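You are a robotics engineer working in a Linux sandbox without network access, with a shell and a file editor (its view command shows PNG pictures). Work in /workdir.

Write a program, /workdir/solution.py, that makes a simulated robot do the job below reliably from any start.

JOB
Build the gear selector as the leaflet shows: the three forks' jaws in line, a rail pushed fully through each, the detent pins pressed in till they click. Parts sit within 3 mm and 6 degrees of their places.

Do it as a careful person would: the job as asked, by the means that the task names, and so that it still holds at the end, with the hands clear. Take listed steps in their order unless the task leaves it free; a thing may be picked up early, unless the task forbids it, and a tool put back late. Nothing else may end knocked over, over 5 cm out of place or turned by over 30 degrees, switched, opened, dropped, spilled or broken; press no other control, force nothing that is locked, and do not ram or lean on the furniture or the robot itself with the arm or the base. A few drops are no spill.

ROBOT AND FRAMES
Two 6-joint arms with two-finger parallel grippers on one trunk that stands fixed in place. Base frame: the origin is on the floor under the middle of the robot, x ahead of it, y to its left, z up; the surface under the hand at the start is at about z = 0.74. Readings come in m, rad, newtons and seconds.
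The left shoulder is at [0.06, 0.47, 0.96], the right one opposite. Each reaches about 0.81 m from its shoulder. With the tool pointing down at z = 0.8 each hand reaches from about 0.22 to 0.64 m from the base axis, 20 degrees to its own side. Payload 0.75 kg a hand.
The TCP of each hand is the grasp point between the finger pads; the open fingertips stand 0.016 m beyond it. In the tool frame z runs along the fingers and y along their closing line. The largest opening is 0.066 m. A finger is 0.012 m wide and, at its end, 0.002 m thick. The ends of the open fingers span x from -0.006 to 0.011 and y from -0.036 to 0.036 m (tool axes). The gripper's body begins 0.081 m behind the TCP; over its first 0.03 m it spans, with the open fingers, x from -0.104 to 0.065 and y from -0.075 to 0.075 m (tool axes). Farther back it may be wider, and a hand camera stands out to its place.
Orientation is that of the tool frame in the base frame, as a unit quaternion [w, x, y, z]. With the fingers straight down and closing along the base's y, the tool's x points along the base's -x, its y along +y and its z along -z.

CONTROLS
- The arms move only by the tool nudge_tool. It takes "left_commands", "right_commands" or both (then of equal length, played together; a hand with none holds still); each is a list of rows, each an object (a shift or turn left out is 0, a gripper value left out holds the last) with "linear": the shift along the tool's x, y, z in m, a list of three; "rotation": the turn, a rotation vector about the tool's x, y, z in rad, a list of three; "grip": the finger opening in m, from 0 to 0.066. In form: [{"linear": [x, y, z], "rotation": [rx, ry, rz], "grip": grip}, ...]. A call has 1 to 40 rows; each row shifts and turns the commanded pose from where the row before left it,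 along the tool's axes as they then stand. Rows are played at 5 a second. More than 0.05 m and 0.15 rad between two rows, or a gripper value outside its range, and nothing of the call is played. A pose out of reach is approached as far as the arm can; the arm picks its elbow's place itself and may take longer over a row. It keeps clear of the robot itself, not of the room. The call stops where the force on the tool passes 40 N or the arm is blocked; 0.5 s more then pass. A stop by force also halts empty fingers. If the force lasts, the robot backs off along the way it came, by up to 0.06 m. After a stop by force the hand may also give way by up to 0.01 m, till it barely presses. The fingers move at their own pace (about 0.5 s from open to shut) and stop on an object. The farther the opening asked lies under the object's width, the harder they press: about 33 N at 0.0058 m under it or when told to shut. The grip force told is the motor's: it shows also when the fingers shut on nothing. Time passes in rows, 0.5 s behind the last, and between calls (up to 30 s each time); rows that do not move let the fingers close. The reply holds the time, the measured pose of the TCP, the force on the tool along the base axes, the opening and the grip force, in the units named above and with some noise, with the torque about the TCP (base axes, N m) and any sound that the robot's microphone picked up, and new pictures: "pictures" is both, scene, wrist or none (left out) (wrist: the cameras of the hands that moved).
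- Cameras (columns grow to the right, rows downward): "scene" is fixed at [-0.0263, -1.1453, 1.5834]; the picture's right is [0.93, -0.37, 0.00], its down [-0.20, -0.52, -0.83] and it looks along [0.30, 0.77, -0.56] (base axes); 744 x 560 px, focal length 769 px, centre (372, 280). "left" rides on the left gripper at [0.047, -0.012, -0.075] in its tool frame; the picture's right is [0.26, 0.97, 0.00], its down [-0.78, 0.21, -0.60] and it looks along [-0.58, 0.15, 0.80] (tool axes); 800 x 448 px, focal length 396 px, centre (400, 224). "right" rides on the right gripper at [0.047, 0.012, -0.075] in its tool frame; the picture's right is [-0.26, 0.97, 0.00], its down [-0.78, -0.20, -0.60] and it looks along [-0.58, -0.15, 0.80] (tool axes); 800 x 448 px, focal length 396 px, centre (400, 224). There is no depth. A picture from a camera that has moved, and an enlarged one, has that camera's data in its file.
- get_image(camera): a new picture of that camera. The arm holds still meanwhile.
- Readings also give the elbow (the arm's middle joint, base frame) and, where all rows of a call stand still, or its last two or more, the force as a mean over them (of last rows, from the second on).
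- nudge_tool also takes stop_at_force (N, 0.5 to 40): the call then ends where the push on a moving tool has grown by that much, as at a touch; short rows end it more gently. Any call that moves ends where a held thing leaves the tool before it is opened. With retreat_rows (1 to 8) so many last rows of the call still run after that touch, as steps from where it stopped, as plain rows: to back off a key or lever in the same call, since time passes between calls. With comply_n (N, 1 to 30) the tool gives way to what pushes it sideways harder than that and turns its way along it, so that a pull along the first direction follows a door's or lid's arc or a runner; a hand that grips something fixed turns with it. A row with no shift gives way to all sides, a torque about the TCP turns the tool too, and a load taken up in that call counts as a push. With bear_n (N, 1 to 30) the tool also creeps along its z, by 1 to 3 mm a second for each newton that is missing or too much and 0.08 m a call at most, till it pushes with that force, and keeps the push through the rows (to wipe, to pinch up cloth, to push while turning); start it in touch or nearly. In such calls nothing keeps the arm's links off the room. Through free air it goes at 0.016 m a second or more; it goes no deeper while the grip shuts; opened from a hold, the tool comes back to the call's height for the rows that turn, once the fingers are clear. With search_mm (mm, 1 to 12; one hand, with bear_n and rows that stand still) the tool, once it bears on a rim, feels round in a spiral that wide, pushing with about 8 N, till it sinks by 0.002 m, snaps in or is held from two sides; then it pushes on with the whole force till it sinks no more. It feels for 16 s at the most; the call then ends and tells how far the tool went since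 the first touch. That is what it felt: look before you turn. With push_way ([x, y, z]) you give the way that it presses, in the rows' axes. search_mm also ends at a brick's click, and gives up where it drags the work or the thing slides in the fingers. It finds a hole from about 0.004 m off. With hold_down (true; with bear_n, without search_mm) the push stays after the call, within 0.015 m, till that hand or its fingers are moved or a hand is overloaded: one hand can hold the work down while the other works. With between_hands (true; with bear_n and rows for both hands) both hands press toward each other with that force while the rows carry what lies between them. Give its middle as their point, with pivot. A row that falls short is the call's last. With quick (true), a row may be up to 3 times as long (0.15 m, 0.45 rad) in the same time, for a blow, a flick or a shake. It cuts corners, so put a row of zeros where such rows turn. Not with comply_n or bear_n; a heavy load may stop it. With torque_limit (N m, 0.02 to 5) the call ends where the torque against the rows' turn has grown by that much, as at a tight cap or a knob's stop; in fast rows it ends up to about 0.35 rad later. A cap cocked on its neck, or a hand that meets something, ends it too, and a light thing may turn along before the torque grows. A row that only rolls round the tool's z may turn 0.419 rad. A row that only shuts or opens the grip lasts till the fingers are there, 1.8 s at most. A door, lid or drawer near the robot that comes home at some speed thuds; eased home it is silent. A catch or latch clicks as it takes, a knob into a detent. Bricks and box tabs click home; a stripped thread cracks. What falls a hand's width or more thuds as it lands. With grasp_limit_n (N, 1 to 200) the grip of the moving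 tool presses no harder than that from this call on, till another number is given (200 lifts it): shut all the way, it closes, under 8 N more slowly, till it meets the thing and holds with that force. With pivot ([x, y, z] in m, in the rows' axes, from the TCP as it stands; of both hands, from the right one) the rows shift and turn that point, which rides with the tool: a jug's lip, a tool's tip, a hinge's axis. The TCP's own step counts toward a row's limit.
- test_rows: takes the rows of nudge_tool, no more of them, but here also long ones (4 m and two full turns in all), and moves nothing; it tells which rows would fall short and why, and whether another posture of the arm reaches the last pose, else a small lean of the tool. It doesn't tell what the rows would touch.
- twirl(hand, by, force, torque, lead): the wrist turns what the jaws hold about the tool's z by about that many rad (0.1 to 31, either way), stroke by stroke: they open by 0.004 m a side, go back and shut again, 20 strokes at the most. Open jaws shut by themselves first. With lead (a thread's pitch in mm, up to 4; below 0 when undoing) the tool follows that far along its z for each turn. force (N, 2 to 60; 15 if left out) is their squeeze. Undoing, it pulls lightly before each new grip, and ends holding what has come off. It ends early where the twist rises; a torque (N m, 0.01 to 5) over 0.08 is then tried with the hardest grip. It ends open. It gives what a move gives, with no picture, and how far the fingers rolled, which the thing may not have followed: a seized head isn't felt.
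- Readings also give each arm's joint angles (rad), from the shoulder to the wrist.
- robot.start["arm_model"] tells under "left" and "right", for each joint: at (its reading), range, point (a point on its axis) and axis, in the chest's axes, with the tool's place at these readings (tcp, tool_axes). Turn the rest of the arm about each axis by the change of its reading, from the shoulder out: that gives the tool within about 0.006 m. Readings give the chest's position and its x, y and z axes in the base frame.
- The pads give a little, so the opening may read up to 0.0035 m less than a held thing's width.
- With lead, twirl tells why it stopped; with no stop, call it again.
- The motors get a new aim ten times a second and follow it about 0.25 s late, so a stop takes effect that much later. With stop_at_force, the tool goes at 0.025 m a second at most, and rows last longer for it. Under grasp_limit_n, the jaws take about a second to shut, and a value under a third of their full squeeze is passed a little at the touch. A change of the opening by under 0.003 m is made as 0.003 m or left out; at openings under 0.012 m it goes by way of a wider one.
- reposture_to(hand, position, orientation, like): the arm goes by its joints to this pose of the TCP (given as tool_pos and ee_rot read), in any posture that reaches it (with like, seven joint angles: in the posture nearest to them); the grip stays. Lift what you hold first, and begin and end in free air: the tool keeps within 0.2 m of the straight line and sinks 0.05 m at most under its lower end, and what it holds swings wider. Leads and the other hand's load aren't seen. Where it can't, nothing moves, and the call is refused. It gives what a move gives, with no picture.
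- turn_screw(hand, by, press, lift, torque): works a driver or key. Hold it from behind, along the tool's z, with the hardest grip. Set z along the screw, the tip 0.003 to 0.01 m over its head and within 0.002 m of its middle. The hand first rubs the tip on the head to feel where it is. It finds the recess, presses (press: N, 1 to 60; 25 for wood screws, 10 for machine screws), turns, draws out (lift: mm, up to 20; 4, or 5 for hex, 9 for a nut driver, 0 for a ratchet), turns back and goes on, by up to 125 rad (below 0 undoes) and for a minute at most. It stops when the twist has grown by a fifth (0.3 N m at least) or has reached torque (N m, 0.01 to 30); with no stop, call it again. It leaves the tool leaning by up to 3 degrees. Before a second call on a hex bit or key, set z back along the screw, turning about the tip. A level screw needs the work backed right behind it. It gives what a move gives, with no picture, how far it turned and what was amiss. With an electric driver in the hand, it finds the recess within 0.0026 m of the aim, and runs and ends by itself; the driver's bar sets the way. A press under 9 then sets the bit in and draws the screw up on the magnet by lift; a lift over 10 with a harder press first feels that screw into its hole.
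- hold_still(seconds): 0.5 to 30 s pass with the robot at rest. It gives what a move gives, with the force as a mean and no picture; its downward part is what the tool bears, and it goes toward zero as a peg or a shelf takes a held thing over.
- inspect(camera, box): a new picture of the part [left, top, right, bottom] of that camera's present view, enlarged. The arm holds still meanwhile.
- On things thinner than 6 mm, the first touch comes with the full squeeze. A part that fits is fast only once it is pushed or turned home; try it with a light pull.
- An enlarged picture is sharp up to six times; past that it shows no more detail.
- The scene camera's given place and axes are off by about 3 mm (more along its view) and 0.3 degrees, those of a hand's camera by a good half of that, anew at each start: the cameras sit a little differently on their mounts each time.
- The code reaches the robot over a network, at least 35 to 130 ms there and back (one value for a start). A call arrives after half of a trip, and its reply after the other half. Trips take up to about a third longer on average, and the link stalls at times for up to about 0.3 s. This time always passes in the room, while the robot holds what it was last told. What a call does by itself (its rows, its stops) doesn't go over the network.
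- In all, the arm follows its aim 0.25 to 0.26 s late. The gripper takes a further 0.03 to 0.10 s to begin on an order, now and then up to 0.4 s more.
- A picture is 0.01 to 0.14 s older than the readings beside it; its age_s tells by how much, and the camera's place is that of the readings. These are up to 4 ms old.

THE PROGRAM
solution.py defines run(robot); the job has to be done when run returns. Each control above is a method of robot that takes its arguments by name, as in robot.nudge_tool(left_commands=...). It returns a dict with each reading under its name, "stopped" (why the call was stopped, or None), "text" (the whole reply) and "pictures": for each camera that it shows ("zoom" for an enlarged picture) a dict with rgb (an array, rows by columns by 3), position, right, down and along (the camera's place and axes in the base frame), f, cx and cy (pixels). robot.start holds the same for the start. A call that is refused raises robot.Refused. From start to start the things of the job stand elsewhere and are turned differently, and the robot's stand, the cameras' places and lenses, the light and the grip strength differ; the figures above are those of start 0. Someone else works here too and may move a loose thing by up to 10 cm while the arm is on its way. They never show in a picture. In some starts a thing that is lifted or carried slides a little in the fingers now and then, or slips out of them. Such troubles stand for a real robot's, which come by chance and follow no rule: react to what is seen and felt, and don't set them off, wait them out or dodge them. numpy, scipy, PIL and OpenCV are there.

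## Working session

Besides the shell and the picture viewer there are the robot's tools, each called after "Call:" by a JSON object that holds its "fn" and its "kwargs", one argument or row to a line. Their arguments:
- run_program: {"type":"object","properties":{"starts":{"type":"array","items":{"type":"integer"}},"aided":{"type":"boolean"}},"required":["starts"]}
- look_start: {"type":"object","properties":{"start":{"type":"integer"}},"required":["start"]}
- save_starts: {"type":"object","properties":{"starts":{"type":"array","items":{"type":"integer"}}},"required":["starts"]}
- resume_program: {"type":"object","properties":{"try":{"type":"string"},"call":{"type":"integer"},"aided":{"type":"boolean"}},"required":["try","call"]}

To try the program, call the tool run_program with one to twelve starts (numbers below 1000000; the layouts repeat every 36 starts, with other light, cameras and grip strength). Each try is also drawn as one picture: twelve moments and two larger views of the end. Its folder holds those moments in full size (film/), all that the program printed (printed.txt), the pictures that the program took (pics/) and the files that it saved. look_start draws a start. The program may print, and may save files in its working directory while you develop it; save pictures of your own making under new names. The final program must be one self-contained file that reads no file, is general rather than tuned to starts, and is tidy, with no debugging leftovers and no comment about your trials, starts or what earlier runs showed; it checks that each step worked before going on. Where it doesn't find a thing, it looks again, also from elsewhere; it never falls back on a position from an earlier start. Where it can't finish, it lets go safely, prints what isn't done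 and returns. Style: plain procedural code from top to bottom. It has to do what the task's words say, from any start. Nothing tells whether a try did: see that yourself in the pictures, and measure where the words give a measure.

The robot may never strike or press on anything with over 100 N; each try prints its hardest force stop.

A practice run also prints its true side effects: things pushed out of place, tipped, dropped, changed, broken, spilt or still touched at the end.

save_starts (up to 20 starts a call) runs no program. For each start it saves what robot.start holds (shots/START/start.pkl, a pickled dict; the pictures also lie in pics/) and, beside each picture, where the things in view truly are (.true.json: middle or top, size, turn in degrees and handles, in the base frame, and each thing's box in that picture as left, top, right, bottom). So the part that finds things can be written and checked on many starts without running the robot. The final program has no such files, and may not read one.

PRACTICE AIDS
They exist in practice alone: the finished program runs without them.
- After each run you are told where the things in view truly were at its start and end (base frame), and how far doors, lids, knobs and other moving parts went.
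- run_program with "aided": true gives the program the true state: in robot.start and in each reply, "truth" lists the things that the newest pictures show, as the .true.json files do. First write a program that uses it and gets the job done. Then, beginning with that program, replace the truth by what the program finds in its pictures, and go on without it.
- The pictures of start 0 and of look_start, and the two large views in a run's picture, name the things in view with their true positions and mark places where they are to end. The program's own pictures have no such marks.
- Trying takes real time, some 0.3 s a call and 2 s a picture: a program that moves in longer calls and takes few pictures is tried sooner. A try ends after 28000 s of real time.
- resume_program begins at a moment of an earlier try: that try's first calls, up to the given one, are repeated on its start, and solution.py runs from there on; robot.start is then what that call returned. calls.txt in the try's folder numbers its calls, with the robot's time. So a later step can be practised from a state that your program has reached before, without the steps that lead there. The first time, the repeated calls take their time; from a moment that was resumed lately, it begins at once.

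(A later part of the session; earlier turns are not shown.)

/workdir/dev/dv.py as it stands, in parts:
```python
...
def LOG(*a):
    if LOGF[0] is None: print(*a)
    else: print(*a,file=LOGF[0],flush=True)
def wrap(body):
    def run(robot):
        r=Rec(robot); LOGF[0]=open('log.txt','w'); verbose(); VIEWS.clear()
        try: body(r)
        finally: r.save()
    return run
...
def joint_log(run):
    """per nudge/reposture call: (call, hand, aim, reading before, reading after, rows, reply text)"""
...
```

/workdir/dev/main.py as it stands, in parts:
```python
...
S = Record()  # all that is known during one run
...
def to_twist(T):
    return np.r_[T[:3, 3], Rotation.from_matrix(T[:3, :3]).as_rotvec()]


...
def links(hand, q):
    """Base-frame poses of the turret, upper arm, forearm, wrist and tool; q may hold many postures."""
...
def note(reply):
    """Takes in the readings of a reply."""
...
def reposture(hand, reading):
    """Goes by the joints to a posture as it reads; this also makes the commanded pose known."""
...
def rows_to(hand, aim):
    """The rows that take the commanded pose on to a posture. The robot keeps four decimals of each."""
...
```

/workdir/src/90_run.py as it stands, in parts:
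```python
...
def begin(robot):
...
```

```bash
cd /workdir; cat dev/dv.py dev/x5.py dev/t25.py dev/build.sh dev/t19.py; ls runs; ls runs/015_start2
```

```text
import sys,pickle,json,glob,time,os
sys.path.insert(0,'/workdir/dev')
import numpy as np, cv2
import main as M
from main import *
from vis import mont
np.set_printoptions(linewidth=200,suppress=True,precision=2)
def start_of(n): return pickle.load(open(f'/workdir/shots/{n%36}/start.pkl','rb'))
def truth_of(n):
    out={}
    for f in glob.glob(f'/workdir/shots/{n%36}/pics/*.true.json'):
        for t in json.load(open(f))['things']: out[(t['name'],)+tuple(t['centre'])]=t
    return list(out.values())
def origin_of(n):
    c=min((t['centre'] for t in truth_of(n) if t['name']=='cranked fork'),key=lambda c:c[0])
    return np.array([c[0]*1e3-85,c[1]*1e3-235.5,740])
def draw(view,items,sc=1,occl=True):
    im=cv2.resize(view.rgb,None,fx=sc,fy=sc,interpolation=cv2.INTER_CUBIC)
    for model,T in items:
        sh=shown_edges(model,T,view,view.arms if occl else None)
        for p,w in zip(sh.pixels,sh.weight): cv2.circle(im,tuple(int(a) for a in np.round((p*sc-.5)*8)),8,(255,0,0) if w==1 else (0,80,255),-1,cv2.LINE_AA,3)
    return im
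def drawboxes(im,view,boxes,col=(255,255,0),sc=1):
    for b in boxes:
        C=np.array([b[3]+(np.array(s)*b[4])@b[:3] for s in product((-1,1),repeat=3)]); u,z=project(view,C)
        for i in range(8):
            for k in(1,2,4):
                if i&k==0 and z[i]>5 and z[i|k]>5: cv2.line(im,tuple(int(a) for a in u[i]*sc),tuple(int(a) for a in u[i|k]*sc),col,1,cv2.LINE_AA)
    return im
class Rec:
    def __init__(s,robot):
        s._r=robot; s.start=robot.start; s.Refused=robot.Refused; s.calls=[]
    def __getattr__(s,name):
        def f(**k):
            try: r=getattr(s._r,name)(**k)
            except s.Refused as e: s.calls.append((name,k,e.args)); raise
            s.calls.append((name,k,r)); return r
        return f
    def save(s,extra=None):
        def pk(r):
            if not isinstance(r,dict): return r
            return dict(r,pictures={c:dict(p,rgb=cv2.imencode('.png',p['rgb'],[cv2.IMWRITE_PNG_COMPRESSION,1])[1]) for c,p in (r.get('pictures') or {}).items()})
        pickle.dump(dict(start=pk(s.start),calls=[(n,k,pk(r)) for n,k,r in s.calls],extra=extra),open('rec.pkl','wb'))
class End(BaseException): pass
def unpk(r): return dict(r,pictures={c:dict(p,rgb=cv2.imdecode(p['rgb'],1)) for c,p in r['pictures'].items()})
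def rundir(run): return sorted(glob.glob(f'/workdir/runs/{run}*'))[-1]
class Replay:
    class Refused(Exception): pass
    def __init__(s,run=None,stop=None,start=None):
        if start is not None: s.start=start; return
        d=pickle.load(open(rundir(run)+'/rec.pkl','rb')); s.start=unpk(d['start']); s.calls=d['calls']; s.i=0; s.stop=stop or len(s.calls); s.extra=d['extra']; s.n=int(rundir(run).split('start')[-1])
    def __getattr__(s,name):
        def f(**k):
            if s.i>=s.stop or s.calls[s.i][0]!=name: raise End(s.i,name)
            r=s.calls[s.i][2]; s.i+=1
            if not isinstance(r,dict): raise s.Refused(*r)
            return unpk(r)
        return f
def verbose():
    loc=M.localise
    M.LOG=LOG; M.LOGSTEP=logstep
    def l(view,keep=False):
        T0=predict_camera(view)[0]; v=loc(view,keep); d=to_twist(inv(T0)@v.T)
        LOG('  view call',len(getattr(S.robot,'calls',[]))-1,v.camera,'q %.2f n %d'%(v.quality,v.count),'corr %.1fmm %.2fdeg'%(norm(d[:3]),norm(d[3:])/DEG)); return v
    M.localise=l
VIEWS=[]
LOGF=[None]
def LOG(*a):
    if LOGF[0] is None: print(*a)
    else: print(*a,file=LOGF[0],flush=True)
def wrap(body):
    def run(robot):
        r=Rec(robot); LOGF[0]=open('log.txt','w'); verbose(); VIEWS.clear()
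        try: body(r)
        finally: r.save()
    return run
def replay(body,run,stop=None,quiet=False):
    r=Replay(run,stop); VIEWS.clear()
    if not hasattr(M,'_v'): verbose(); M._v=1
    if quiet: LOGF[0]=open(os.devnull,'w')
    try: body(r)
    except End as e: print('replay ended',e.args)
    LOGF[0]=None
    return r
def truth_parts(things,origin):
    out=[]
    for t in things:
        c=np.array(t['centre'])*1e3-origin; yaw=t['yaw']*DEG; d=np.array([np.cos(yaw),np.sin(yaw),0]); n=t['name']
        if n=='cranked fork': out.append(Record(kind=n,T=pose(c)@turn(2,yaw+np.pi/2)@shift(-30.5,0,-55)))
        elif n=='straight fork':
            T=pose(c)@turn(2,yaw+np.pi/2)@shift(z=-55)
            out.append(Record(kind=n,T=T,tilt=t['tilt']))
        elif n=='shift rail':
            if c[2]<8.4: d[2]=0.0145
            out.append(Record(kind='rail',T=along_z(c,-d,np.cross(Z,d))@shift(z=-112.5)))
        elif n=='detent pin': out.append(Record(kind='pin',T=along_z(c,d,np.cross(Z,d))@shift(z=-14)))
    for p in out: p.done=False
    return out
def zoom_on(camera,view,model,T,pad=12):
    u,z=project(view,carry(T,model.edges[:,0])); m=pad*view.f/np.median(z)
    lo=np.maximum(u.min(0)-m,0); hi=np.minimum(u.max(0)+m,view.size)
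    return M.zoom_from(camera,[*lo,*hi])
def ortho(v,T,x0,x1,z0,z1,y=0,sc=6,step=5,gamma=0.8):
    a,b=np.meshgrid(np.arange(x0,x1,1/sc),np.arange(z1,z0,-1/sc)); u,_=project(v,carry(T,np.dstack([a,0*a+y,b])))
    im=cv2.remap(np.uint8(255*(v.rgb/255)**gamma),(u[...,0]-.5).astype('f'),(u[...,1]-.5).astype('f'),cv2.INTER_CUBIC)
    for x in range(x0,x1,step):
        for z in range(z1,z0,-step): cv2.circle(im,((x-x0)*sc,(z1-z)*sc),2 if x%10==0 and z%10==0 else 1,(255,0,0),-1)
    for x in range(x0,x1,10): cv2.putText(im,str(x),((x-x0)*sc,12),0,.45,(255,255,0))
    for z in range(z1,z0,-10): cv2.putText(im,str(z),(0,(z1-z)*sc),0,.45,(255,255,0))
    return im
def load_det(n):
    d=pickle.load(open(f'/workdir/tmp/det{n}.pkl','rb'))
    S.base,S.errors,S.white,S.arm,S.mount=d['base'],d['errors'],d['white'],d['arm'],d['mount']; S.parts=[]; S.leaflet=None
    return d['views'],d['first']
def compare(n,parts=None):
    tp=truth_parts(truth_of(n),origin_of(n)); parts=S.parts if parts is None else parts; out=[]
    mid=lambda p: carry(p.T,MODELS[p.kind].middle)
    used=set()
    for t in tp:
        c=[(norm(mid(p)-mid(t)),k) for k,p in enumerate(parts) if p.kind==t.kind]
        if not c or min(c)[0]>40: out.append('%s MISSING@%s'%(t.kind[:3],mid(t).round())); continue
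        d,k=min(c); p=parts[k]; used.add(k)
        ax=2 if MODELS[p.kind].round else 0
        a=np.degrees(np.arccos(np.clip(p.T[:3,ax]@t.T[:3,ax],-1,1)))
        if p.kind=='straight fork': a=min(a,180-a)
        out.append('%s %.1f/%.0f q%.2f'%(t.kind[:3],d,a,p.quality))
    for k,p in enumerate(parts):
        if k not in used: out.append('EXTRA %s@%s q%.2f'%(p.kind[:3],mid(p).round(),p.quality))
    return ' | '.join(out)
LEAF={0:(0.775,-0.036,-83),8:(0.774,-0.133,-77),10:(0.739,-0.107,-102),14:(0.751,-0.191,-89),21:(0.658,-0.267,-91),29:(0.727,-0.236,-92),4:(0.786,-0.16,-103),5:(0.75,-0.128,-90),12:(0.735,0.132,-98),20:(0.743,0.036,-92)}
def true_leaflet(n):
    x,y,a=LEAF[n%36]; return pose(np.array([x*1e3,y*1e3,740])-origin_of(n))@turn(2,(a+90)*DEG)@shift(-96)
def views_of(run,stop=None,log=False,hook=None):
    """re-localise every picture of a run, whatever the moves were"""
    d=pickle.load(open(rundir(run)+'/rec.pkl','rb')); begin(Replay(start=unpk(d['start']))); out=[]
    for i,(name,k,r) in enumerate(d['calls'][:stop]):
        if not isinstance(r,dict): continue
        if 'left_opening' in r: note(r)
        if r.get('pictures'):
            r=unpk(r)
            for c,p in r['pictures'].items():
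                cam=k['camera'] if c=='zoom' else c
                if S.base is None: v=find_housing(p)
                else:
                    v=make_view(cam,p); T0=v.T; v=M.localise(v); dd=to_twist(inv(T0)@v.T)
                    if log: print(len(out),'call',i,cam,'q %.2f n %d corr %.1fmm %.2fdeg'%(v.quality,v.count,norm(dd[:3]),norm(dd[3:])/DEG))
                v.call=i; out.append(v)
                if hook: hook(v,len(out)-1)
    return out
def fake_state(n):
    """a world with the true parts of layout n, arms parked"""
    begin(Replay(start=start_of(n))); S.base=S.first_base=pose(-origin_of(n)); S.fixes=[]
    S.parts=truth_parts(truth_of(n),origin_of(n))
    for t in truth_of(n):
        if t['name']=='leaflet': LEAF[n%36]=(t['centre'][0],t['centre'][1],t['yaw'])
    S.leaflet=true_leaflet(n) if n%36 in LEAF else pose(np.array([660,-100,740])-origin_of(n))
    for h in HANDS: S.arm[h].reading=S.arm[h].parked=choose_parking(h)
def describe(m):
    t=m.take.T@m.take.grasp.T; l=m.leave.T@m.leave.grasp.T
    return '%s %s%s c%.1f(%.1f+%.1f) w%d tilt %d/%d'%(m.part.kind[:3],m.take.hand[0],'' if m.station.home else ' RELAY',m.cost,m.take.cost,m.leave.cost,m.take.grasp.width,np.degrees(np.arccos(-t[2,2])),np.degrees(np.arccos(min(1,-l[2,2]))))

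def logstep(hand,end,way,asked,reply):
    d=tool_pose(hand)[:3,3]-end[:3,3]; left=-d@way; r=to_twist(tool_pose(hand)@inv(end))[3:]*1e3
    LOG('    step %d asked %.1f left %.1f side'%(len(S.robot.calls)-1,asked,left),(d+left*way).round(1),'rot',r.round(),'F',np.round(reply[hand+'_ft_force'],0),reply['stopped'] or '',sound(reply))
def sound(reply):
    return ' '.join(l for l in reply['text'].split('\n') if 'sound' in l.lower() or 'click' in l.lower() or 'thud' in l.lower())
def inventory():
    for p in S.parts: LOG('part',p.kind,middle_of(p).round(1),p.T[:3,2].round(2),'%.2f'%p.quality)
def joint_log(run):
    """per nudge/reposture call: (call, hand, aim, reading before, reading after, rows, reply text)"""
    d=pickle.load(open(rundir(run)+'/rec.pkl','rb')); out=[]; cmd={}; rd=lambda r,h: np.array(r[h+'_joint angles'])[JOINT_INDEX]*JOINT_SIGN[h]
    last={h:rd(d['start'],h) for h in HANDS}
    for i,(name,k,r) in enumerate(d['calls']):
        if not isinstance(r,dict): continue
        if name=='reposture_to':
            w,x,y,z=k['orientation']; cmd[k['hand']]=pose(np.array(k['position'])*1e3,Rotation.from_quat([x,y,z,w]).as_matrix())
        if name=='nudge_tool':
            for h in HANDS:
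                if h+'_commands' in k and h in cmd:
                    for row in k[h+'_commands']:
                        cmd[h]=cmd[h]@from_twist(np.r_[np.array(row.get('linear',[0,0,0]))*1e3,row.get('rotation',[0,0,0])])
                    if r['stopped'] or 'bear_n' in k: del cmd[h]
                    else: out.append(Record(call=i,hand=h,aim=solve_joints(h,cmd[h]),before=last[h],after=rd(r,h),rows=len(k[h+'_commands']),opening=r[h+'_opening'],t=r['t'],force=np.array(r[h+'_ft_force'])))
        if 'left_opening' in r: last={h:rd(r,h) for h in HANDS}
    return out
from dv import *
import traceback
def body(robot):
    begin(robot); survey(get_bearings()); inventory()
    try:
        for place in make_places():
            for k in range(3):
                for h in HANDS: park(h)
                m=plan_move(place); LOG('MOVE',describe(m),len(robot.calls))
                try: make_move(m)
                except Trouble as e:
                    LOG('TROUBLE',e)
                    if 'otherwise' in str(e): continue
                    raise
                if m.station.home: break
            if place.kind=='rail': LOG('PUSH',len(robot.calls)); push_rail(m.part,place)
            if place.kind=='pin': LOG('PRESS',len(robot.calls)); press_pin(m.part,place)
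            m.part.done=True
    except Trouble as e: print(e); LOG(traceback.format_exc())
from dv import *
print({k:len(v) for k,v in GRASPS.items()})
for n in map(int,sys.argv[1:]):
    fake_state(n); out=[]; t0=time.process_time()
    for place in make_places():
        for k in range(3):
            try: m=plan_move(place)
            except Trouble as e: out.append('FAIL '+place.kind+str(e).split('place')[1]); break
            out.append(describe(m)); m.part.T=m.station.T
            if m.station.home: m.part.done=True; break
    print(n,'%.0fs'%(time.process_time()-t0),' | '.join(out),flush=True)
#!/bin/bash
cat /workdir/src/*.py > /workdir/dev/main.py
from dv import *
V='-v' in sys.argv
if V: M.LOGGER=lambda k,s,sc,r,g: print('   cand',k,s.round(),carry(r.T,MODELS[k].middle).round(),r.T[:3,2],'rough %.2f q %.2f n %d gap %.1f'%(sc,r.quality,r.count,g))
for n in map(int,[a for a in sys.argv[1:] if a!='-v']):
    views,first=load_det(n); S.leaflet=find_leaflet(views[:first]); print(to_twist(inv(true_leaflet(n))@S.leaflet)*[1,1,1,57,57,57])
    t0=time.process_time(); detect_parts(views[:first]); print(n,'first %.0fs'%(time.process_time()-t0),compare(n))
    S.parts=[]
    t0=time.process_time(); detect_parts(views); print(n,'all %.0fs'%(time.process_time()-t0),compare(n))
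002_start1
004_start1
005_start1
006_start1
006_start10
006_start13
006_start14
006_start2
006_start22
006_start4
006_start8
007_start4
007_start6
008_start4
008_start7
009_start4
010_start4
011_start4
012_start4
013_start4
014_start0
014_start10
014_start14
014_start21
014_start29
014_start8
015_start16
015_start2
calls.txt
film
film.png
log.txt
pics
printed.txt
rec.pkl
solution.py
```

View /workdir/runs/015_start16/film.png

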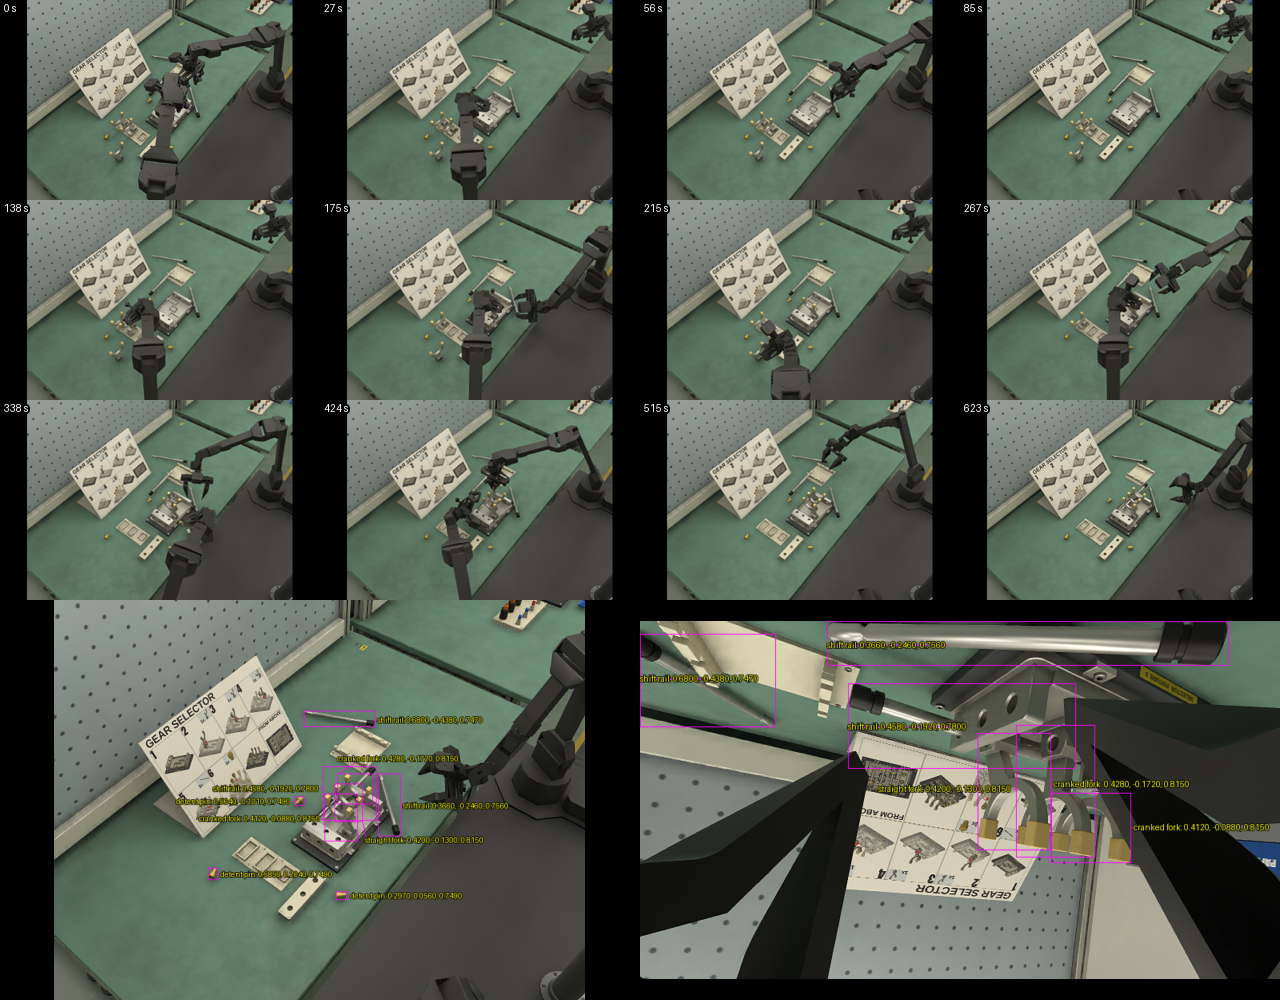

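```bash
cd /workdir; grep -v "view call" runs/015_start16/log.txt | tail -130
```

```text
    step 136 asked 27.8 left 27.9 side [ 0.  -0.7  0. ] rot [ 2. -1. -1.] F [-8.  9.  1.]  
    step 137 asked 23.8 left 24.3 side [-0.7  0.8 -0.4] rot [6. 2. 2.] F [-6.  6.  2.]  
    step 138 asked 19.8 left 19.3 side [-0.1  0.7 -0.1] rot [ 2. -4. -3.] F [-7.  5.  1.]  
    step 139 asked 15.8 left 15.8 side [-0.2  1.4 -0.2] rot [ 6. -4. -2.] F [-8.  8.  1.]  
    step 140 asked 11.8 left 11.5 side [ 0.6 -0.6  0.4] rot [ 4. -6. -1.] F [-8.  7.  2.]  
    step 141 asked 7.8 left 7.2 side [0.3 0.  0.2] rot [ 5. -1. -0.] F [-9.  8.  2.]  
    step 142 asked 3.8 left 3.6 side [ 0.3 -0.3  0.2] rot [-1. -2. -1.] F [-8.  8.  0.]  
    step 143 asked 0.2 left -0.1 side [-0.2  0.4 -0.1] rot [-3.  4.  2.] F [-8.  8.  1.]  
grip cranked fork 10.200000000000001 10.6 [ 1.09  0.12  0.16 -0.06 -0.03 -0.2 ]
held cranked fork q 0.58 n 176 doubt 0.21 [ 1.53 -0.69 -2.43 -1.12  0.37 -0.39]
held cranked fork q 0.40 n 527 doubt 0.17 [ 2.17 -1.17 -1.41 -0.91  0.66  0.07]
    step 152 asked 32.3 left 33.2 side [ 0.4 -2.7  0. ] rot [-8. -4.  2.] F [-3. 10.  0.]  
    step 153 asked 29.3 left 29.4 side [-0.3 -1.8  0. ] rot [-8.  1. -5.] F [-1.  2.  0.]  
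    step 154 asked 26.3 left 25.3 side [0.1 1.7 0. ] rot [11.  1.  1.] F [-1.  2.  0.]  
    step 155 asked 23.3 left 24.5 side [0.  0.5 0. ] rot [4. 2. 4.] F [ 0. -2.  1.]  
    step 156 asked 20.3 left 20.7 side [ 0.1 -0.3  0. ] rot [3. 2. 1.] F [ 0. -1.  1.]  
    step 157 asked 17.3 left 16.1 side [1.5 1.2 0. ] rot [ 1. -2.  3.] F [ 0. -3.  1.]  
    step 158 asked 14.3 left 14.1 side [-0.2  1.2  0. ] rot [ 0. -0. -0.] F [0. 0. 1.]  
    step 159 asked 11.3 left 14.4 side [ 0.4 -2.5  0. ] rot [-11.  -6.   2.] F [-1.  6. -0.]  
    step 160 asked 8.3 left 7.9 side [-0.2  0.6  0. ] rot [-1.  0. -2.] F [0. 2. 0.]  
    step 161 asked 5.3 left 6.2 side [ 0.2 -0.6  0. ] rot [-4. -2. -2.] F [-2.  5.  1.]  
    step 162 asked 2.3 left 2.0 side [0.2 0.9 0. ] rot [ 0. -2. -0.] F [ 1. -2.  2.]  
    step 163 asked 0.3 left -1.3 side [-0.   0.6  0. ] rot [6. 2. 1.] F [-3.  9. -0.]  
    step 164 asked 0.7 left 1.6 side [ 0.8 -0.2  0. ] rot [-4.  3.  3.] F [ 0. -2.  4.]  
    step 165 asked -1.3 left 1.8 side [ 0.2 -0.8  0. ] rot [-4. -1. -1.] F [-2. -1.  6.]  
    step 166 asked -3.3 left 2.0 side [ 0.4 -1.6  0. ] rot [-7. -3. -5.] F [ 0. -2.  7.]  
left 1.9981276572705298
confirm cranked fork q 0.42 n 718 newest 0.48 n 358 [ 0.07  1.12 -0.53 -0.35 -0.16  0.33]
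rests [-0.26  0.39  0.22 -0.45 -0.13  0.24]
MOVE cra r c2.0(0.3+1.3) w10 tilt 0/0 177
confirm cranked fork q 0.52 n 242 newest 0.52 n 242 [ 0.65 -0.21 -0.31  0.28  0.02  0.36]
confirm cranked fork q 0.55 n 536 newest 0.58 n 295 [-0.81  0.29  0.42  0.28  0.2   0.14]
    step 182 asked 32.4 left 33.2 side [-0.7  0.7  0. ] rot [-0. -1.  1.] F [0. 1. 4.]  
    step 183 asked 28.4 left 28.2 side [ 0.5  0.2 -0. ] rot [ 1. -2.  1.] F [1. 2. 3.]  
    step 184 asked 24.4 left 24.4 side [ 0.8  0.7 -0. ] rot [ 2. -2.  1.] F [1. 1. 2.]  
    step 185 asked 20.4 left 21.2 side [ 1.  -0.3 -0. ] rot [3. 3. 1.] F [1. 2. 2.]  
    step 186 asked 16.4 left 15.4 side [-0. -0.  0.] rot [1. 0. 7.] F [ 1. -0.  2.]  
    step 187 asked 12.4 left 13.2 side [ 0.1  0.2 -0. ] rot [-0.  1.  7.] F [2. 1. 2.]  
    step 188 asked 8.4 left 8.6 side [-0.6 -0.5  0. ] rot [-1. -2. -2.] F [1. 1. 3.]  
    step 189 asked 4.4 left 2.8 side [-0.  -1.2  0. ] rot [-6.  1. -4.] F [-1. -1.  2.]  
    step 190 asked 1.5 left 0.2 side [ 1.1 -0.6 -0. ] rot [ 2. -2.  4.] F [1. 2. 3.]  
grip cranked fork 10.200000000000001 10.6 [ 1.39 -0.17 -0.23  0.11 -0.28 -0.23]
held cranked fork q 0.47 n 513 doubt 0.20 [-1.11 -0.73 -0.78 -0.21 -0.32 -0.38]
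held cranked fork q 0.36 n 825 doubt 0.13 [-1.36  0.72 -2.44 -0.01  0.4   0.2 ]
    step 201 asked 16.4 left 14.9 side [-0.5 -0.4  0. ] rot [-3. -1.  2.] F [1. 0. 2.]  
    step 202 asked 13.4 left 11.5 side [-0.8 -0.8  0. ] rot [-2.  9.  2.] F [-2. -1.  1.]  
    step 203 asked 10.4 left 9.7 side [0.7 0.3 0. ] rot [ 5. -1.  2.] F [2. 1. 1.]  
    step 204 asked 7.4 left 8.5 side [ 1.2 -0.4  0. ] rot [-1. -4.  1.] F [2. 0. 1.]  
    step 205 asked 4.4 left 5.0 side [-0.8  1.   0. ] rot [3. 2. 0.] F [1. 1. 2.]  
    step 206 asked 1.4 left 1.9 side [0.3 0.  0. ] rot [ 4.  1. -2.] F [1. 2. 3.]  
    step 207 asked -0.5 left -0.4 side [0.5 0.2 0. ] rot [ 4.  0. -2.] F [2. 0. 1.]  
    step 208 asked 9.6 left 9.5 side [-0.5  0.9  0. ] rot [-2. -3.  6.] F [1. 2. 2.]  
    step 209 asked 7.6 left 7.9 side [-0.1  1.1  0. ] rot [-0. -5.  1.] F [2. 2. 5.]  
    step 210 asked 5.6 left 7.2 side [0.2 0.4 0. ] rot [ 6.  1. -1.] F [2. 2. 2.]  
    step 211 asked 3.6 left 3.7 side [-0.6  0.2  0. ] rot [-2.  3. -0.] F [1. 1. 1.]  
    step 212 asked 1.6 left 3.2 side [-0.1  0.4  0. ] rot [-2.  0. -0.] F [2. 2. 7.]  
    step 213 asked -0.4 left 2.6 side [ 0.9 -0.1  0. ] rot [ 1. -3.  1.] F [ 2.  2. 13.]  
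    step 214 asked -2.4 left 2.6 side [ 0.9 -0.1  0. ] rot [ 1. -3.  1.] F [ 4.  4. 14.]  
left 2.596207441838544
confirm cranked fork q 0.46 n 898 newest 0.43 n 317 [ 0.98  0.13 -2.87 -0.23  0.01 -0.25]
rests [ 0.26  0.15  0.22 -0.27  0.09 -0.22]
MOVE rai r c2.2(0.8+1.4) w12 tilt 14/14 225
confirm rail q 0.40 n 119 newest 0.39 n 120 [ -0.1    3.29   4.11 -11.91  -3.94  -0.  ]
TROUBLE the rail lies otherwise than planned
MOVE rai r c2.5(0.8+1.7) w12 tilt 15/0 228
confirm rail q 0.48 n 199 newest 0.49 n 201 [-0.18 -0.08  2.95  2.31 -1.24 -0.  ]
TROUBLE the rail lies otherwise than planned
MOVE rai r c2.5(0.8+1.7) w12 tilt 15/0 231
confirm rail q 0.49 n 201 newest 0.49 n 201 [-0.4  -0.33  1.44  0.43 -0.43 -0.  ]
confirm rail q 0.55 n 347 newest 0.56 n 143 [ 0.85  0.84 -3.27  0.78 -0.81 -0.  ]
    step 237 asked 32.8 left 33.8 side [0.9 0.2 0.2] rot [-3. -6. -3.] F [-9. -6.  1.]  
    step 238 asked 28.8 left 29.2 side [0.5 0.2 0.1] rot [-1. -2.  2.] F [-6. -4.  1.]  
    step 239 asked 24.8 left 24.4 side [-0.8 -0.7 -0.2] rot [-2.  4. -5.] F [-8. -5.  3.]  
    step 240 asked 20.8 left 22.1 side [0.3 0.2 0.1] rot [ 5. -0.  0.] F [-6. -3.  2.]  
    step 241 asked 16.8 left 15.8 side [-0.4 -0.1 -0.1] rot [-1.  1. -6.] F [-10.  -5.   2.]  
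    step 242 asked 12.8 left 13.6 side [1.2 0.9 0.3] rot [ 6. -5. -0.] F [-5. -3.  1.]  
    step 243 asked 8.8 left 8.0 side [-0.5  0.2 -0.1] rot [-2. -1.  2.] F [-11.  -6.   3.]  
    step 244 asked 4.8 left 4.5 side [-0.2 -0.  -0.1] rot [-0.  3.  2.] F [-10.  -5.   2.]  
    step 245 asked 0.8 left 0.9 side [-0.5  0.6 -0.2] rot [-0.  4.  2.] F [-10.  -6.   2.]  
    step 246 asked -0.1 left -2.5 side [-1.9 -0.4 -0.5] rot [1. 4. 3.] F [4. 3. 3.]  
grip rail 11.2 12 [-1.36 -1.14  2.2   0.2   0.05 -0.01]
held rail q 0.50 n 214 doubt 0.20 [ 1.04 -0.77 -2.48  0.01  3.08 -0.18]
held rail q 0.48 n 354 doubt 0.24 [-0.22 -0.36 -2.06 -0.27  3.35 -0.29]
    step 256 asked 18.8 left 18.6 side [-1.5  0.  -1.4] rot [-0.  5. -2.] F [ 4.  0. -6.]  
    step 257 asked 15.8 left 15.5 side [0.6 0.  0.2] rot [-2. -7.  1.] F [ 2. -1. -6.]  
    step 258 asked 12.8 left 13.6 side [-0.7  0.  -1.4] rot [-3.  0.  2.] F [-7. -2.  0.]  
    step 259 asked 9.8 left 9.9 side [-1.2  0.  -1.6] rot [-4.  3.  3.] F [-7. -2. -0.]  
    step 260 asked 6.8 left 6.4 side [0.2 0.  0.8] rot [2. 5. 5.] F [-2. -1. -7.]  
    step 261 asked 3.8 left 3.5 side [1.2 0.  1.6] rot [-2. -4. -4.] F [ 8.  2. -6.]  
    step 262 asked 0.8 left 0.2 side [-0.9  0.  -2.1] rot [1. 5. 2.] F [-1. -0.  1.]  
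    step 263 asked 131.2 left 131.8 side [0.2 0.  0.1] rot [-2.  3.  5.] F [-2.  0. -8.]  
    step 264 asked 125.2 left 127.0 side [ 0.2  0.  -0.7] rot [-2. -0. -2.] F [-4. -1.  1.]  
    step 265 asked 119.2 left 120.4 side [-0.3  0.  -0.4] rot [ 2.  0. -3.] F [-8. -3. -2.]  
    step 266 asked 113.2 left 114.2 side [-0.6  0.  -1. ] rot [ 0.  1. -1.] F [-6. -2. -0.]  
    step 267 asked 107.2 left 108.1 side [0.3 0.  0.6] rot [-0. -1.  3.] F [-7. -3. -2.]  
    step 268 asked 101.2 left 102.4 side [0.3 0.  0.2] rot [0. 0. 0.] F [-7. -2. -1.]  
    step 269 asked 95.2 left 96.4 side [-0.4  0.   0.1] rot [0. 2. 1.] F [-8. -3. -1.]  
    step 270 asked 89.2 left 90.1 side [-0.   0.   0.8] rot [ 1.  0. -1.] F [-7. -3. -1.]  
    step 271 asked 83.2 left 83.2 side [0.4 0.  0.6] rot [ 1. -0.  2.] F [-7. -4. -1.]  
    step 272 asked 77.2 left 77.9 side [ 0.6  0.  -0.4] rot [ 0. -1.  2.] F [-8. -4.  0.]  
    step 273 asked 71.2 left 72.2 side [-0.2  0.  -1.2] rot [-1.  4.  0.] F [-8. -4. -0.]  
    step 274 asked 65.2 left 66.2 side [-0.8  0.  -0.3] rot [-0. -0. -0.] F [-4. -2. -0.]  
    step 275 asked 59.2 left 60.6 side [-0.1  0.  -0.6] rot [-0. -4.  1.] F [-7. -3. -0.]  
    step 276 asked 53.2 left 54.7 side [0.2 0.  0.2] rot [ 0. -3. -0.] F [-8. -4. -2.]  
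    step 277 asked 47.2 left 47.9 side [0.3 0.  0.3] rot [ 1. -2. -2.] F [-7. -4.  0.]  
    step 278 asked 41.2 left 42.0 side [-0.4  0.  -0. ] rot [ 3. -1. -5.] F [-7. -4. -0.]  
    step 279 asked 35.2 left 35.9 side [-0.2  0.   0.1] rot [ 3. -0. -5.] F [-7. -4. -1.]  
    step 280 asked 29.2 left 30.5 side [0.6 0.  0.2] rot [-2. -4.  3.] F [-7. -4. -0.]  
    step 281 asked 23.2 left 24.6 side [0.2 0.  0.5] rot [-1. -5.  6.] F [-7. -5. -0.]  
    step 282 asked 17.2 left 18.6 side [-0.2  0.  -0.2] rot [-2. -2. -3.] F [-8. -4.  0.]  
    step 283 asked 11.2 left 12.6 side [ 0.2  0.  -0.3] rot [-2.  0. -4.] F [-7. -5. -1.]  
    step 284 asked 5.2 left 5.4 side [ 0.1  0.  -0.3] rot [5. 6. 1.] F [-7. -4. -1.]  
    step 285 asked -0.2 left 0.7 side [-0.   0.  -0.5] rot [-1.  5.  0.] F [-7. -5.  0.]  
    step 286 asked -1.0 left -0.1 side [ 0.4  0.  -0.3] rot [-2.  1.  3.] F [-1. -1. -7.]  
left -0.08709170852489478
confirm rail q 0.51 n 301 newest 0.59 n 97 [ 0.3   1.13 -1.16  0.25  0.33 -0.  ]
rests [-0.21  0.11 -1.    0.09  0.19  0.06]
PUSH 294
confirm rail q 0.71 n 118 newest 0.71 n 118 [ 2.17 -4.01 -0.18 -1.18 -0.69 -0.  ]
Traceback (most recent call last):
  File "/workdir/dev/x5.py", line 16, in body
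    if place.kind=='rail': LOG('PUSH',len(robot.calls)); push_rail(m.part,place)
                                                         ~~~~~~~~~^^^^^^^^^^^^^^
  File "/workdir/dev/main.py", line 1591, in push_rail
    approach(part, Record(hand=hand, grasp=hold.grasp, T=part.T, opening=hold.grasp.width + TAKING[0]))
    ~~~~~~~~^^^^^^^^^^^^^^^^^^^^^^^^^^^^^^^^^^^^^^^^^^^^^^^^^^^^^^^^^^^^^^^^^^^^^^^^^^^^^^^^^^^^^^^^^^^
  File "/workdir/dev/main.py", line 1483, in approach
    raise Trouble(f"the {part.kind} lies otherwise than planned")
main.Trouble: the rail lies otherwise than planned
```

```bash
cd /workdir; cat > dev/t28.py <<'E'
from dv import *
L=joint_log(sys.argv[1]); a,b=int(sys.argv[2]),int(sys.argv[3]); prev={}
np.set_printoptions(precision=1,formatter={'float':lambda x:'%6.1f'%x})
for e in L:
    p=prev.get(e.hand); prev[e.hand]=e
    if a<=e.call<=b and p is not None:
        print(e.call,e.hand[0],e.rows,'daim',(e.aim-p.aim)*1e3,'dq',(e.after-e.before)*1e3,'lag',(e.after-e.aim)*1e3)
print(L[-1].after)
E
python dev/t28.py 015_start16 150 167; python dev/t28.py 015_start16 235 287
```

```text
151 l 2 daim [  -4.9    7.8  -31.7   -7.9   33.6    5.4] dq [  -2.0    0.0   -9.0   -7.0   14.0    2.0] lag [   1.4    8.4   22.5    3.5  -10.6   -8.7]
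152 l 2 daim [   0.1    5.7    1.3    7.6  -19.3  -10.8] dq [  -2.0   11.0  -10.0    9.0   -4.0  -11.0] lag [  -0.6   13.6   11.2    4.9    4.7   -8.8]
153 l 2 daim [   4.1    0.1   22.3   -2.0   -5.6    2.9] dq [   2.0    0.0   12.0   -6.0  -14.0    7.0] lag [  -2.8   13.6    0.9    0.9   -3.6   -4.8]
154 l 2 daim [  -0.0    5.4    3.9    4.4    6.5   -7.3] dq [   0.0    5.0    2.0    4.0   13.0   -3.0] lag [  -2.7   13.2   -1.0    0.4    2.8   -0.5]
155 l 2 daim [   0.0    3.2    3.9    3.3  -15.0   -6.2] dq [   0.0    2.0    0.0    0.0   -7.0   -6.0] lag [  -2.8   12.0   -4.9   -2.9   10.8   -0.3]
156 l 2 daim [  -0.1    4.0    6.2    4.9  -11.7   -5.7] dq [   0.0    7.0    1.0    3.0   -9.0   -3.0] lag [  -2.6   14.9  -10.1   -4.8   13.5    2.3]
157 l 2 daim [   0.2    3.0    6.5    4.8  -10.3   -6.0] dq [   2.0    2.0   14.0   11.0  -16.0  -12.0] lag [  -0.8   14.0   -2.6    1.4    7.8   -3.6]
158 l 2 daim [  -4.3    4.1   -0.2   -2.2   -5.3    0.0] dq [  -2.0    0.0    7.0    0.0   -8.0   -2.0] lag [   1.5    9.8    4.6    3.6    5.1   -5.7]
159 l 2 daim [  -0.1    5.9  -15.6    5.7   -4.6   -6.7] dq [  -2.0    7.0  -10.0    9.0   -6.0  -12.0] lag [  -0.4   11.0   10.2    6.9    3.7  -11.0]
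160 l 2 daim [   4.3    5.0   22.6   -0.6   -4.9    0.4] dq [   2.0    3.0   14.0   -4.0   -8.0    5.0] lag [  -2.7    9.0    1.6    3.5    0.5   -6.4]
161 l 2 daim [  -0.1    5.6  -14.6    2.8   -3.9   -4.4] dq [   0.0    5.0   -2.0    4.0   -6.0   -5.0] lag [  -2.6    8.4   14.2    4.7   -1.5   -7.0]
162 l 2 daim [  -0.0    5.6   16.2    2.0   -3.6   -3.6] dq [   0.0    4.0    7.0    5.0   -5.0   -6.0] lag [  -2.6    6.8    5.0    7.7   -2.9   -9.4]
163 l 2 daim [   0.2    4.3  -13.2    2.7   -2.7    0.1] dq [   0.0    9.0   -7.0   -4.0    4.0    2.0] lag [  -2.7   11.6   11.1    1.0    3.8   -7.5]
164 l 2 daim [  -0.2    3.7   14.7    1.2   -9.6   -7.2] dq [   2.0    1.0    4.0    2.0  -13.0   -7.0] lag [  -0.5    8.9    0.5    1.8    0.4   -7.3]
165 l 2 daim [  -4.2    2.9    2.1    3.7   -3.1   -2.7] dq [  -2.0    0.0    0.0    4.0   -1.0    0.0] lag [   1.6    5.9   -1.6    2.1    2.5   -4.5]
166 l 2 daim [   0.1    3.0    1.2    1.3   -1.7   -2.2] dq [   0.0    0.0    1.0    3.0   -6.0    0.0] lag [   1.6    3.0   -1.8    3.8   -1.8   -2.3]
167 l 2 daim [   1.6  -28.8   -8.9   -0.8    3.2    5.6] dq [   0.0    2.0   -1.0    4.0    6.0    0.0] lag [  -0.0   33.8    6.1    8.6    1.1   -7.9]
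[   1.0   -0.0    2.7   -2.1    0.6    2.1]
236 r 5 daim [   4.8   65.1  -41.3  -20.2  -13.5   32.7] dq [   7.0   64.0  -40.0  -21.0  -16.0   34.0] lag [  -3.9    6.5   13.3    8.4    0.4   -8.7]
237 r 2 daim [  -6.5    7.9   -2.8   -1.1   -3.5    0.4] dq [   0.0    7.0   -3.0   -9.0   -3.0    9.0] lag [   2.6    5.6   13.1    0.5    0.9   -0.0]
238 r 2 daim [  -2.5   10.2   -4.5    5.8   -4.8  -11.9] dq [  -3.0   11.0   -6.0    6.0   -4.0  -10.0] lag [   2.2    6.4   11.6    0.7    1.7    1.8]
239 r 2 daim [  -1.5    9.2   -3.3   -0.0   -5.4   11.7] dq [  -2.0   10.0   -3.0    1.0   -1.0    5.0] lag [   1.6    7.2   11.9    1.7    6.1   -4.8]
240 r 2 daim [  -1.3    8.9   -4.4   -0.0   -7.2  -11.4] dq [  -2.0    5.0   -2.0    4.0  -11.0   -7.0] lag [   0.9    3.3   14.3    5.7    2.3   -0.5]
241 r 2 daim [   0.1   11.4   -6.3   -3.8   -3.9    9.0] dq [   0.0   16.0   -9.0   -7.0   -2.0   10.0] lag [   0.8    7.8   11.6    2.5    4.2    0.5]
242 r 2 daim [  -2.2    8.4   -4.6    2.5   -5.1   -8.0] dq [  -2.0    5.0   -3.0    3.0  -12.0   -7.0] lag [   1.0    4.4   13.2    3.0   -2.7    1.5]
243 r 2 daim [  -1.3   10.8   -6.0   -2.4    0.6   -0.6] dq [   0.0   13.0   -5.0   -5.0    0.0    0.0] lag [   2.3    6.6   14.2    0.3   -3.3    2.1]
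244 r 2 daim [  -2.0    9.1   -6.1    0.7   -6.3   -0.8] dq [  -3.0   10.0   -9.0    5.0    0.0   -5.0] lag [   1.4    7.5   11.3    4.6    3.0   -2.1]
245 r 2 daim [  -1.1    9.6   -5.0   -0.2   -5.7    4.5] dq [   0.0   10.0   -7.0    0.0   -2.0    0.0] lag [   2.4    7.9    9.3    4.8    6.6   -6.6]
246 r 2 daim [  -0.8    1.5   12.7   -1.5   -3.2    1.6] dq [  -2.0    2.0    9.0    0.0  -12.0    0.0] lag [   1.2    8.4    5.6    6.2   -2.2   -8.2]
247 r 3 daim [   0.0    0.0    0.0    0.0    0.0    0.0] dq [  -2.0    0.0   -2.0    0.0    2.0    0.0] lag [  -0.8    8.4    3.6    6.2   -0.2   -8.2]
248 r 12 daim [   0.1 -112.7  -16.3   14.8   77.8  -28.9] dq [   0.0  -59.0   -7.0   14.0   77.0  -26.0] lag [  -0.9   62.1   12.9    5.4   -1.0   -5.3]
249 r 38 daim [-320.6 -393.2  795.8  218.6 -205.3 -3530.9] dq [-316.0 -407.0  780.0  210.0 -199.0 -3520.0] lag [   3.8   48.3   -2.9   -3.1    5.3    5.6]
252 l 40 daim [-1998.2 1628.4 -1078.5  567.4 -793.2 -1005.7] dq [-2009.0 1633.0 -1068.0  575.0 -791.0 -1024.0] lag [   1.8    2.4   18.7    0.3    5.5   -6.0]
253 l 8 daim [-212.2  195.4 -113.1   61.5  -83.7 -107.3] dq [-213.0  199.0 -118.0   62.0  -85.0 -100.0] lag [   1.1    6.0   13.8    0.7    4.1    1.3]
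255 r 3 daim [ -29.3   41.9   19.4   85.2  -28.8  -85.6] dq [ -30.0    5.0   17.0   85.0  -28.0  -86.0] lag [   2.0    4.4   -1.3   -3.4    4.1    5.3]
256 r 3 daim [  12.8  -44.9    0.0    1.2   -0.3   13.6] dq [   7.0    0.0    2.0    4.0    0.0    4.0] lag [  -3.7   49.3    0.7   -0.6    4.4   -4.3]
257 r 2 daim [   6.9    0.1  -14.5   -5.3    0.1    6.3] dq [   9.0   -3.0   -2.0   -6.0   -7.0   10.0] lag [  -1.6   46.2   13.2   -1.3   -2.7   -0.6]
258 r 3 daim [   6.3   46.6   -3.7    4.2    7.6    5.4] dq [   5.0    5.0   -2.0    0.0    4.0    4.0] lag [  -2.9    4.6   14.9   -5.5   -6.3   -2.0]
259 r 2 daim [   7.2    0.1   -4.2    1.9    2.8    7.0] dq [   9.0    2.0   -3.0    0.0    3.0    8.0] lag [  -1.1    6.5   16.2   -7.4   -6.1   -1.0]
260 r 3 daim [   6.4  -41.8   -4.2    1.9    1.8    6.5] dq [   5.0    0.0  -11.0    7.0   12.0   -1.0] lag [  -2.4   48.3    9.4   -2.3    4.1   -8.5]
261 r 2 daim [   7.4   -0.1   12.6   -6.8   -8.1   10.9] dq [   9.0   -2.0    0.0   -7.0   -7.0   22.0] lag [  -0.8   46.4   -3.2   -2.6    5.2    2.5]
262 r 3 daim [   6.7   46.7   -0.1    4.6    0.1    0.2] dq [   7.0    9.0    0.0    6.0   -1.0   -3.0] lag [  -0.6    8.7   -3.1   -1.1    4.1   -0.6]
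263 r 3 daim [  15.2  -41.0  -21.8   -3.6    7.4   19.9] dq [  14.0    0.0  -10.0   -6.0    8.0   16.0] lag [  -1.8   49.7    8.7   -3.6    4.7   -4.5]
264 r 3 daim [  13.9   45.6   -4.9    1.2   -2.8   15.7] dq [  12.0    3.0   -2.0   -1.0   -5.0   19.0] lag [  -3.7    7.1   11.6   -5.7    2.5   -1.2]
265 r 2 daim [  13.6    2.2   -6.3    1.1    4.9   12.1] dq [  14.0    2.0   -5.0    5.0    2.0   12.0] lag [  -3.2    6.9   12.9   -1.8   -0.4   -1.3]
266 r 2 daim [  14.4    3.7   -8.3   -2.6    3.7   14.2] dq [  15.0    5.0   -7.0   -2.0    2.0   14.0] lag [  -2.6    8.2   14.2   -1.2   -2.1   -1.4]
267 r 2 daim [  13.9    3.6   -8.9   -1.1    4.0   14.6] dq [  14.0    2.0  -11.0   -2.0    7.0   12.0] lag [  -2.5    6.6   12.1   -2.1    0.8   -4.0]
268 r 2 daim [  13.7    4.5   -7.5   -0.0    2.4   15.7] dq [  13.0    5.0   -8.0    0.0    3.0   16.0] lag [  -3.3    7.1   11.6   -2.0    1.5   -3.7]
269 r 2 daim [  14.0    4.3   -7.6   -1.2    2.2   14.8] dq [  14.0    4.0   -7.0    0.0    4.0   14.0] lag [  -3.3    6.8   12.1   -0.8    3.2   -4.5]
270 r 2 daim [  13.4    4.3   -8.4   -1.1    2.3   14.7] dq [  14.0    3.0   -9.0   -1.0    3.0   16.0] lag [  -2.7    5.5   11.6   -0.7    4.0   -3.2]
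271 r 2 daim [  13.5    5.9   -9.3   -0.9    2.6   14.0] dq [  15.0    7.0  -12.0    0.0    4.0   13.0] lag [  -1.3    6.5    8.9    0.2    5.4   -4.3]
272 r 2 daim [  13.7    5.3   -9.1   -1.5    3.1   15.7] dq [  12.0    7.0   -9.0   -2.0    1.0   13.0] lag [  -3.0    8.2    9.0   -0.3    3.3   -6.9]
273 r 2 daim [  13.5    4.0   -8.8   -0.9    4.2   15.4] dq [  13.0    7.0  -10.0    0.0    7.0   15.0] lag [  -3.5   11.2    7.8    0.5    6.0   -7.3]
274 r 2 daim [  13.1    3.6   -9.3   -1.1    2.8   14.3] dq [  14.0    0.0   -4.0   -2.0   -1.0   16.0] lag [  -2.6    7.6   13.0   -0.4    2.2   -5.5]
275 r 2 daim [  12.4    6.2  -12.5    0.0    5.6   13.0] dq [  12.0    6.0  -10.0   -2.0    0.0   12.0] lag [  -3.0    7.4   15.5   -2.4   -3.4   -6.5]
276 r 2 daim [  12.5    6.1  -13.3   -0.0    8.3   13.4] dq [  12.0    5.0  -13.0    0.0    8.0   14.0] lag [  -3.5    6.3   15.9   -2.4   -3.7   -5.9]
277 r 2 daim [  12.5    6.6  -12.4   -0.0    6.5   12.9] dq [  14.0    7.0  -14.0    0.0    7.0   16.0] lag [  -2.0    6.8   14.3   -2.4   -3.2   -2.8]
278 r 2 daim [  12.5    6.6  -12.1   -1.5    5.7   12.2] dq [  12.0    5.0   -8.0    2.0    2.0   14.0] lag [  -2.4    5.2   18.3    1.1   -6.9   -1.0]
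279 r 2 daim [  12.6    7.6  -14.9   -2.2    7.7   12.0] dq [  12.0    7.0  -14.0    0.0    7.0   12.0] lag [  -3.1    4.6   19.2    3.3   -7.6   -1.0]
280 r 2 daim [  12.6    7.2  -13.7   -2.6    6.6   12.1] dq [  13.0    7.0  -14.0   -9.0    5.0   11.0] lag [  -2.6    4.3   18.9   -3.1   -9.2   -2.1]
281 r 2 daim [  11.6    7.1  -13.3    3.7    7.1   12.7] dq [  12.0    5.0  -11.0    0.0    5.0   10.0] lag [  -2.3    2.3   21.3   -6.8  -11.3   -4.8]
282 r 2 daim [  11.3    8.1  -14.6    1.1    7.5   13.7] dq [  12.0    9.0  -14.0    0.0    7.0   21.0] lag [  -1.5    3.2   21.8   -7.8  -11.7    2.5]
283 r 2 daim [  11.2    7.5  -15.1    0.7    7.4    9.7] dq [  11.0    9.0  -17.0    0.0    9.0   12.0] lag [  -1.8    4.7   19.9   -8.5  -10.1    4.8]
284 r 2 daim [  11.2    6.6  -13.5    0.3    5.7    9.5] dq [  10.0   10.0  -19.0   11.0   11.0   -1.0] lag [  -3.0    8.1   14.3    2.2   -4.8   -5.8]
285 r 2 daim [  12.2    5.6  -11.9   -7.6    3.9   16.5] dq [  12.0    7.0  -13.0   -9.0    7.0   19.0] lag [  -3.1    9.5   13.2    0.8   -1.7   -3.3]
286 r 3 daim [   1.8  -44.6   -0.2   -0.9   -9.8    2.2] dq [   2.0    0.0   -1.0   -3.0   -2.0    1.0] lag [  -2.9   54.1   12.5   -1.4    6.1   -4.5]
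287 r 2 daim [  -3.6   22.6    7.4    0.4    5.3   -5.4] dq [   2.0   -2.0    0.0    1.0    0.0   -1.0] lag [   2.6   29.5    5.0   -0.7    0.7   -0.1]
[   1.0   -0.0    2.7   -2.1    0.6    2.1]
```

```bash
cd /workdir; cat > dev/x6.py <<'E'
from dv import *
def body(robot):
    begin(robot); hand='right'; arm=S.arm[hand]
    np.set_printoptions(precision=1,formatter={'float':lambda x:'%6.1f'%x})
    reposture('left',np.array([0.5,-1.0,2.35,0,1.2,0]))
    q0=np.array([0.6,0.1,1.7,0.2,1.1,0.5])
    def show(tag,r,aim): LOG(tag,'t %.1f'%r['t'],(arm.reading-aim)*1e3,to_twist(inv(links(hand,aim)[-1])@links(hand,arm.reading)[-1])*(1,1,1,1e3,1e3,1e3))
    d=np.array([1,1,-1,1,1,1])*1e-3
    for mode in ('nudge','repo'):
        for step in (3*d,np.array([0,0,0,0,0,1.5e-3]),np.array([1e-3,0,0,0,0,0]),np.array([0,0,-1.5e-3,0,0,0])):
            reposture(hand,q0-60*d); reposture(hand,q0); LOG(mode,step*1e3)
            for k in range(1,17):
                aim=q0+k*step
                if mode=='nudge': r=note(robot.nudge_tool(right_commands=rows_to(hand,aim)+[{}]))
                else:
                    reposture(hand,aim); r=robot.calls[-1][2]
                show(k,r,aim)
E
cat > solution.py <<'E'
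import sys; sys.path.insert(0,'/workdir/dev')
import dv, x6
run=dv.wrap(x6.body)
E
dev/build.sh
```

```text
(no output)
```

Call:
{"fn": "run_program", "kwargs": {
  "starts": [4]
}}

```text
start 4: the program ran to its end; ended at 136 s after 145 calls; force stops 0; side effects: none; picture: runs/016_start4/film.png
truly, at the start (base frame, m): cranked fork middle [0.505, 0.176, 0.799], turned 0.0 degrees; straight fork middle [0.422, 0.275, 0.795], turned -45.0 degrees; cranked fork middle [0.565, 0.176, 0.799], turned 0.0 degrees; shift rail middle [0.538, -0.146, 0.749], turned -95.0 degrees; shift rail middle [0.404, -0.327, 0.747], turned -113.0 degrees; shift rail middle [0.604, -0.049, 0.747], turned -82.0 degrees; detent pin middle [0.305, 0.135, 0.749], turned 137.0 degrees; detent pin middle [0.652, 0.19, 0.749], turned -91.0 degrees; detent pin middle [0.277, 0.236, 0.749], turned -44.0 degrees
truly, at the end (base frame, m): cranked fork middle [0.505, 0.176, 0.799], turned 0.0 degrees; straight fork middle [0.422, 0.275, 0.795], turned -45.0 degrees; cranked fork middle [0.565, 0.176, 0.799], turned 0.0 degrees; shift rail middle [0.538, -0.146, 0.749], turned -95.0 degrees; shift rail middle [0.404, -0.327, 0.747], turned -113.0 degrees; shift rail middle [0.604, -0.049, 0.747], turned -82.0 degrees; detent pin middle [0.652, 0.19, 0.749], turned -91.0 degrees; leaflet middle [0.786, -0.16, 0.873], turned -103.0 degrees
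```

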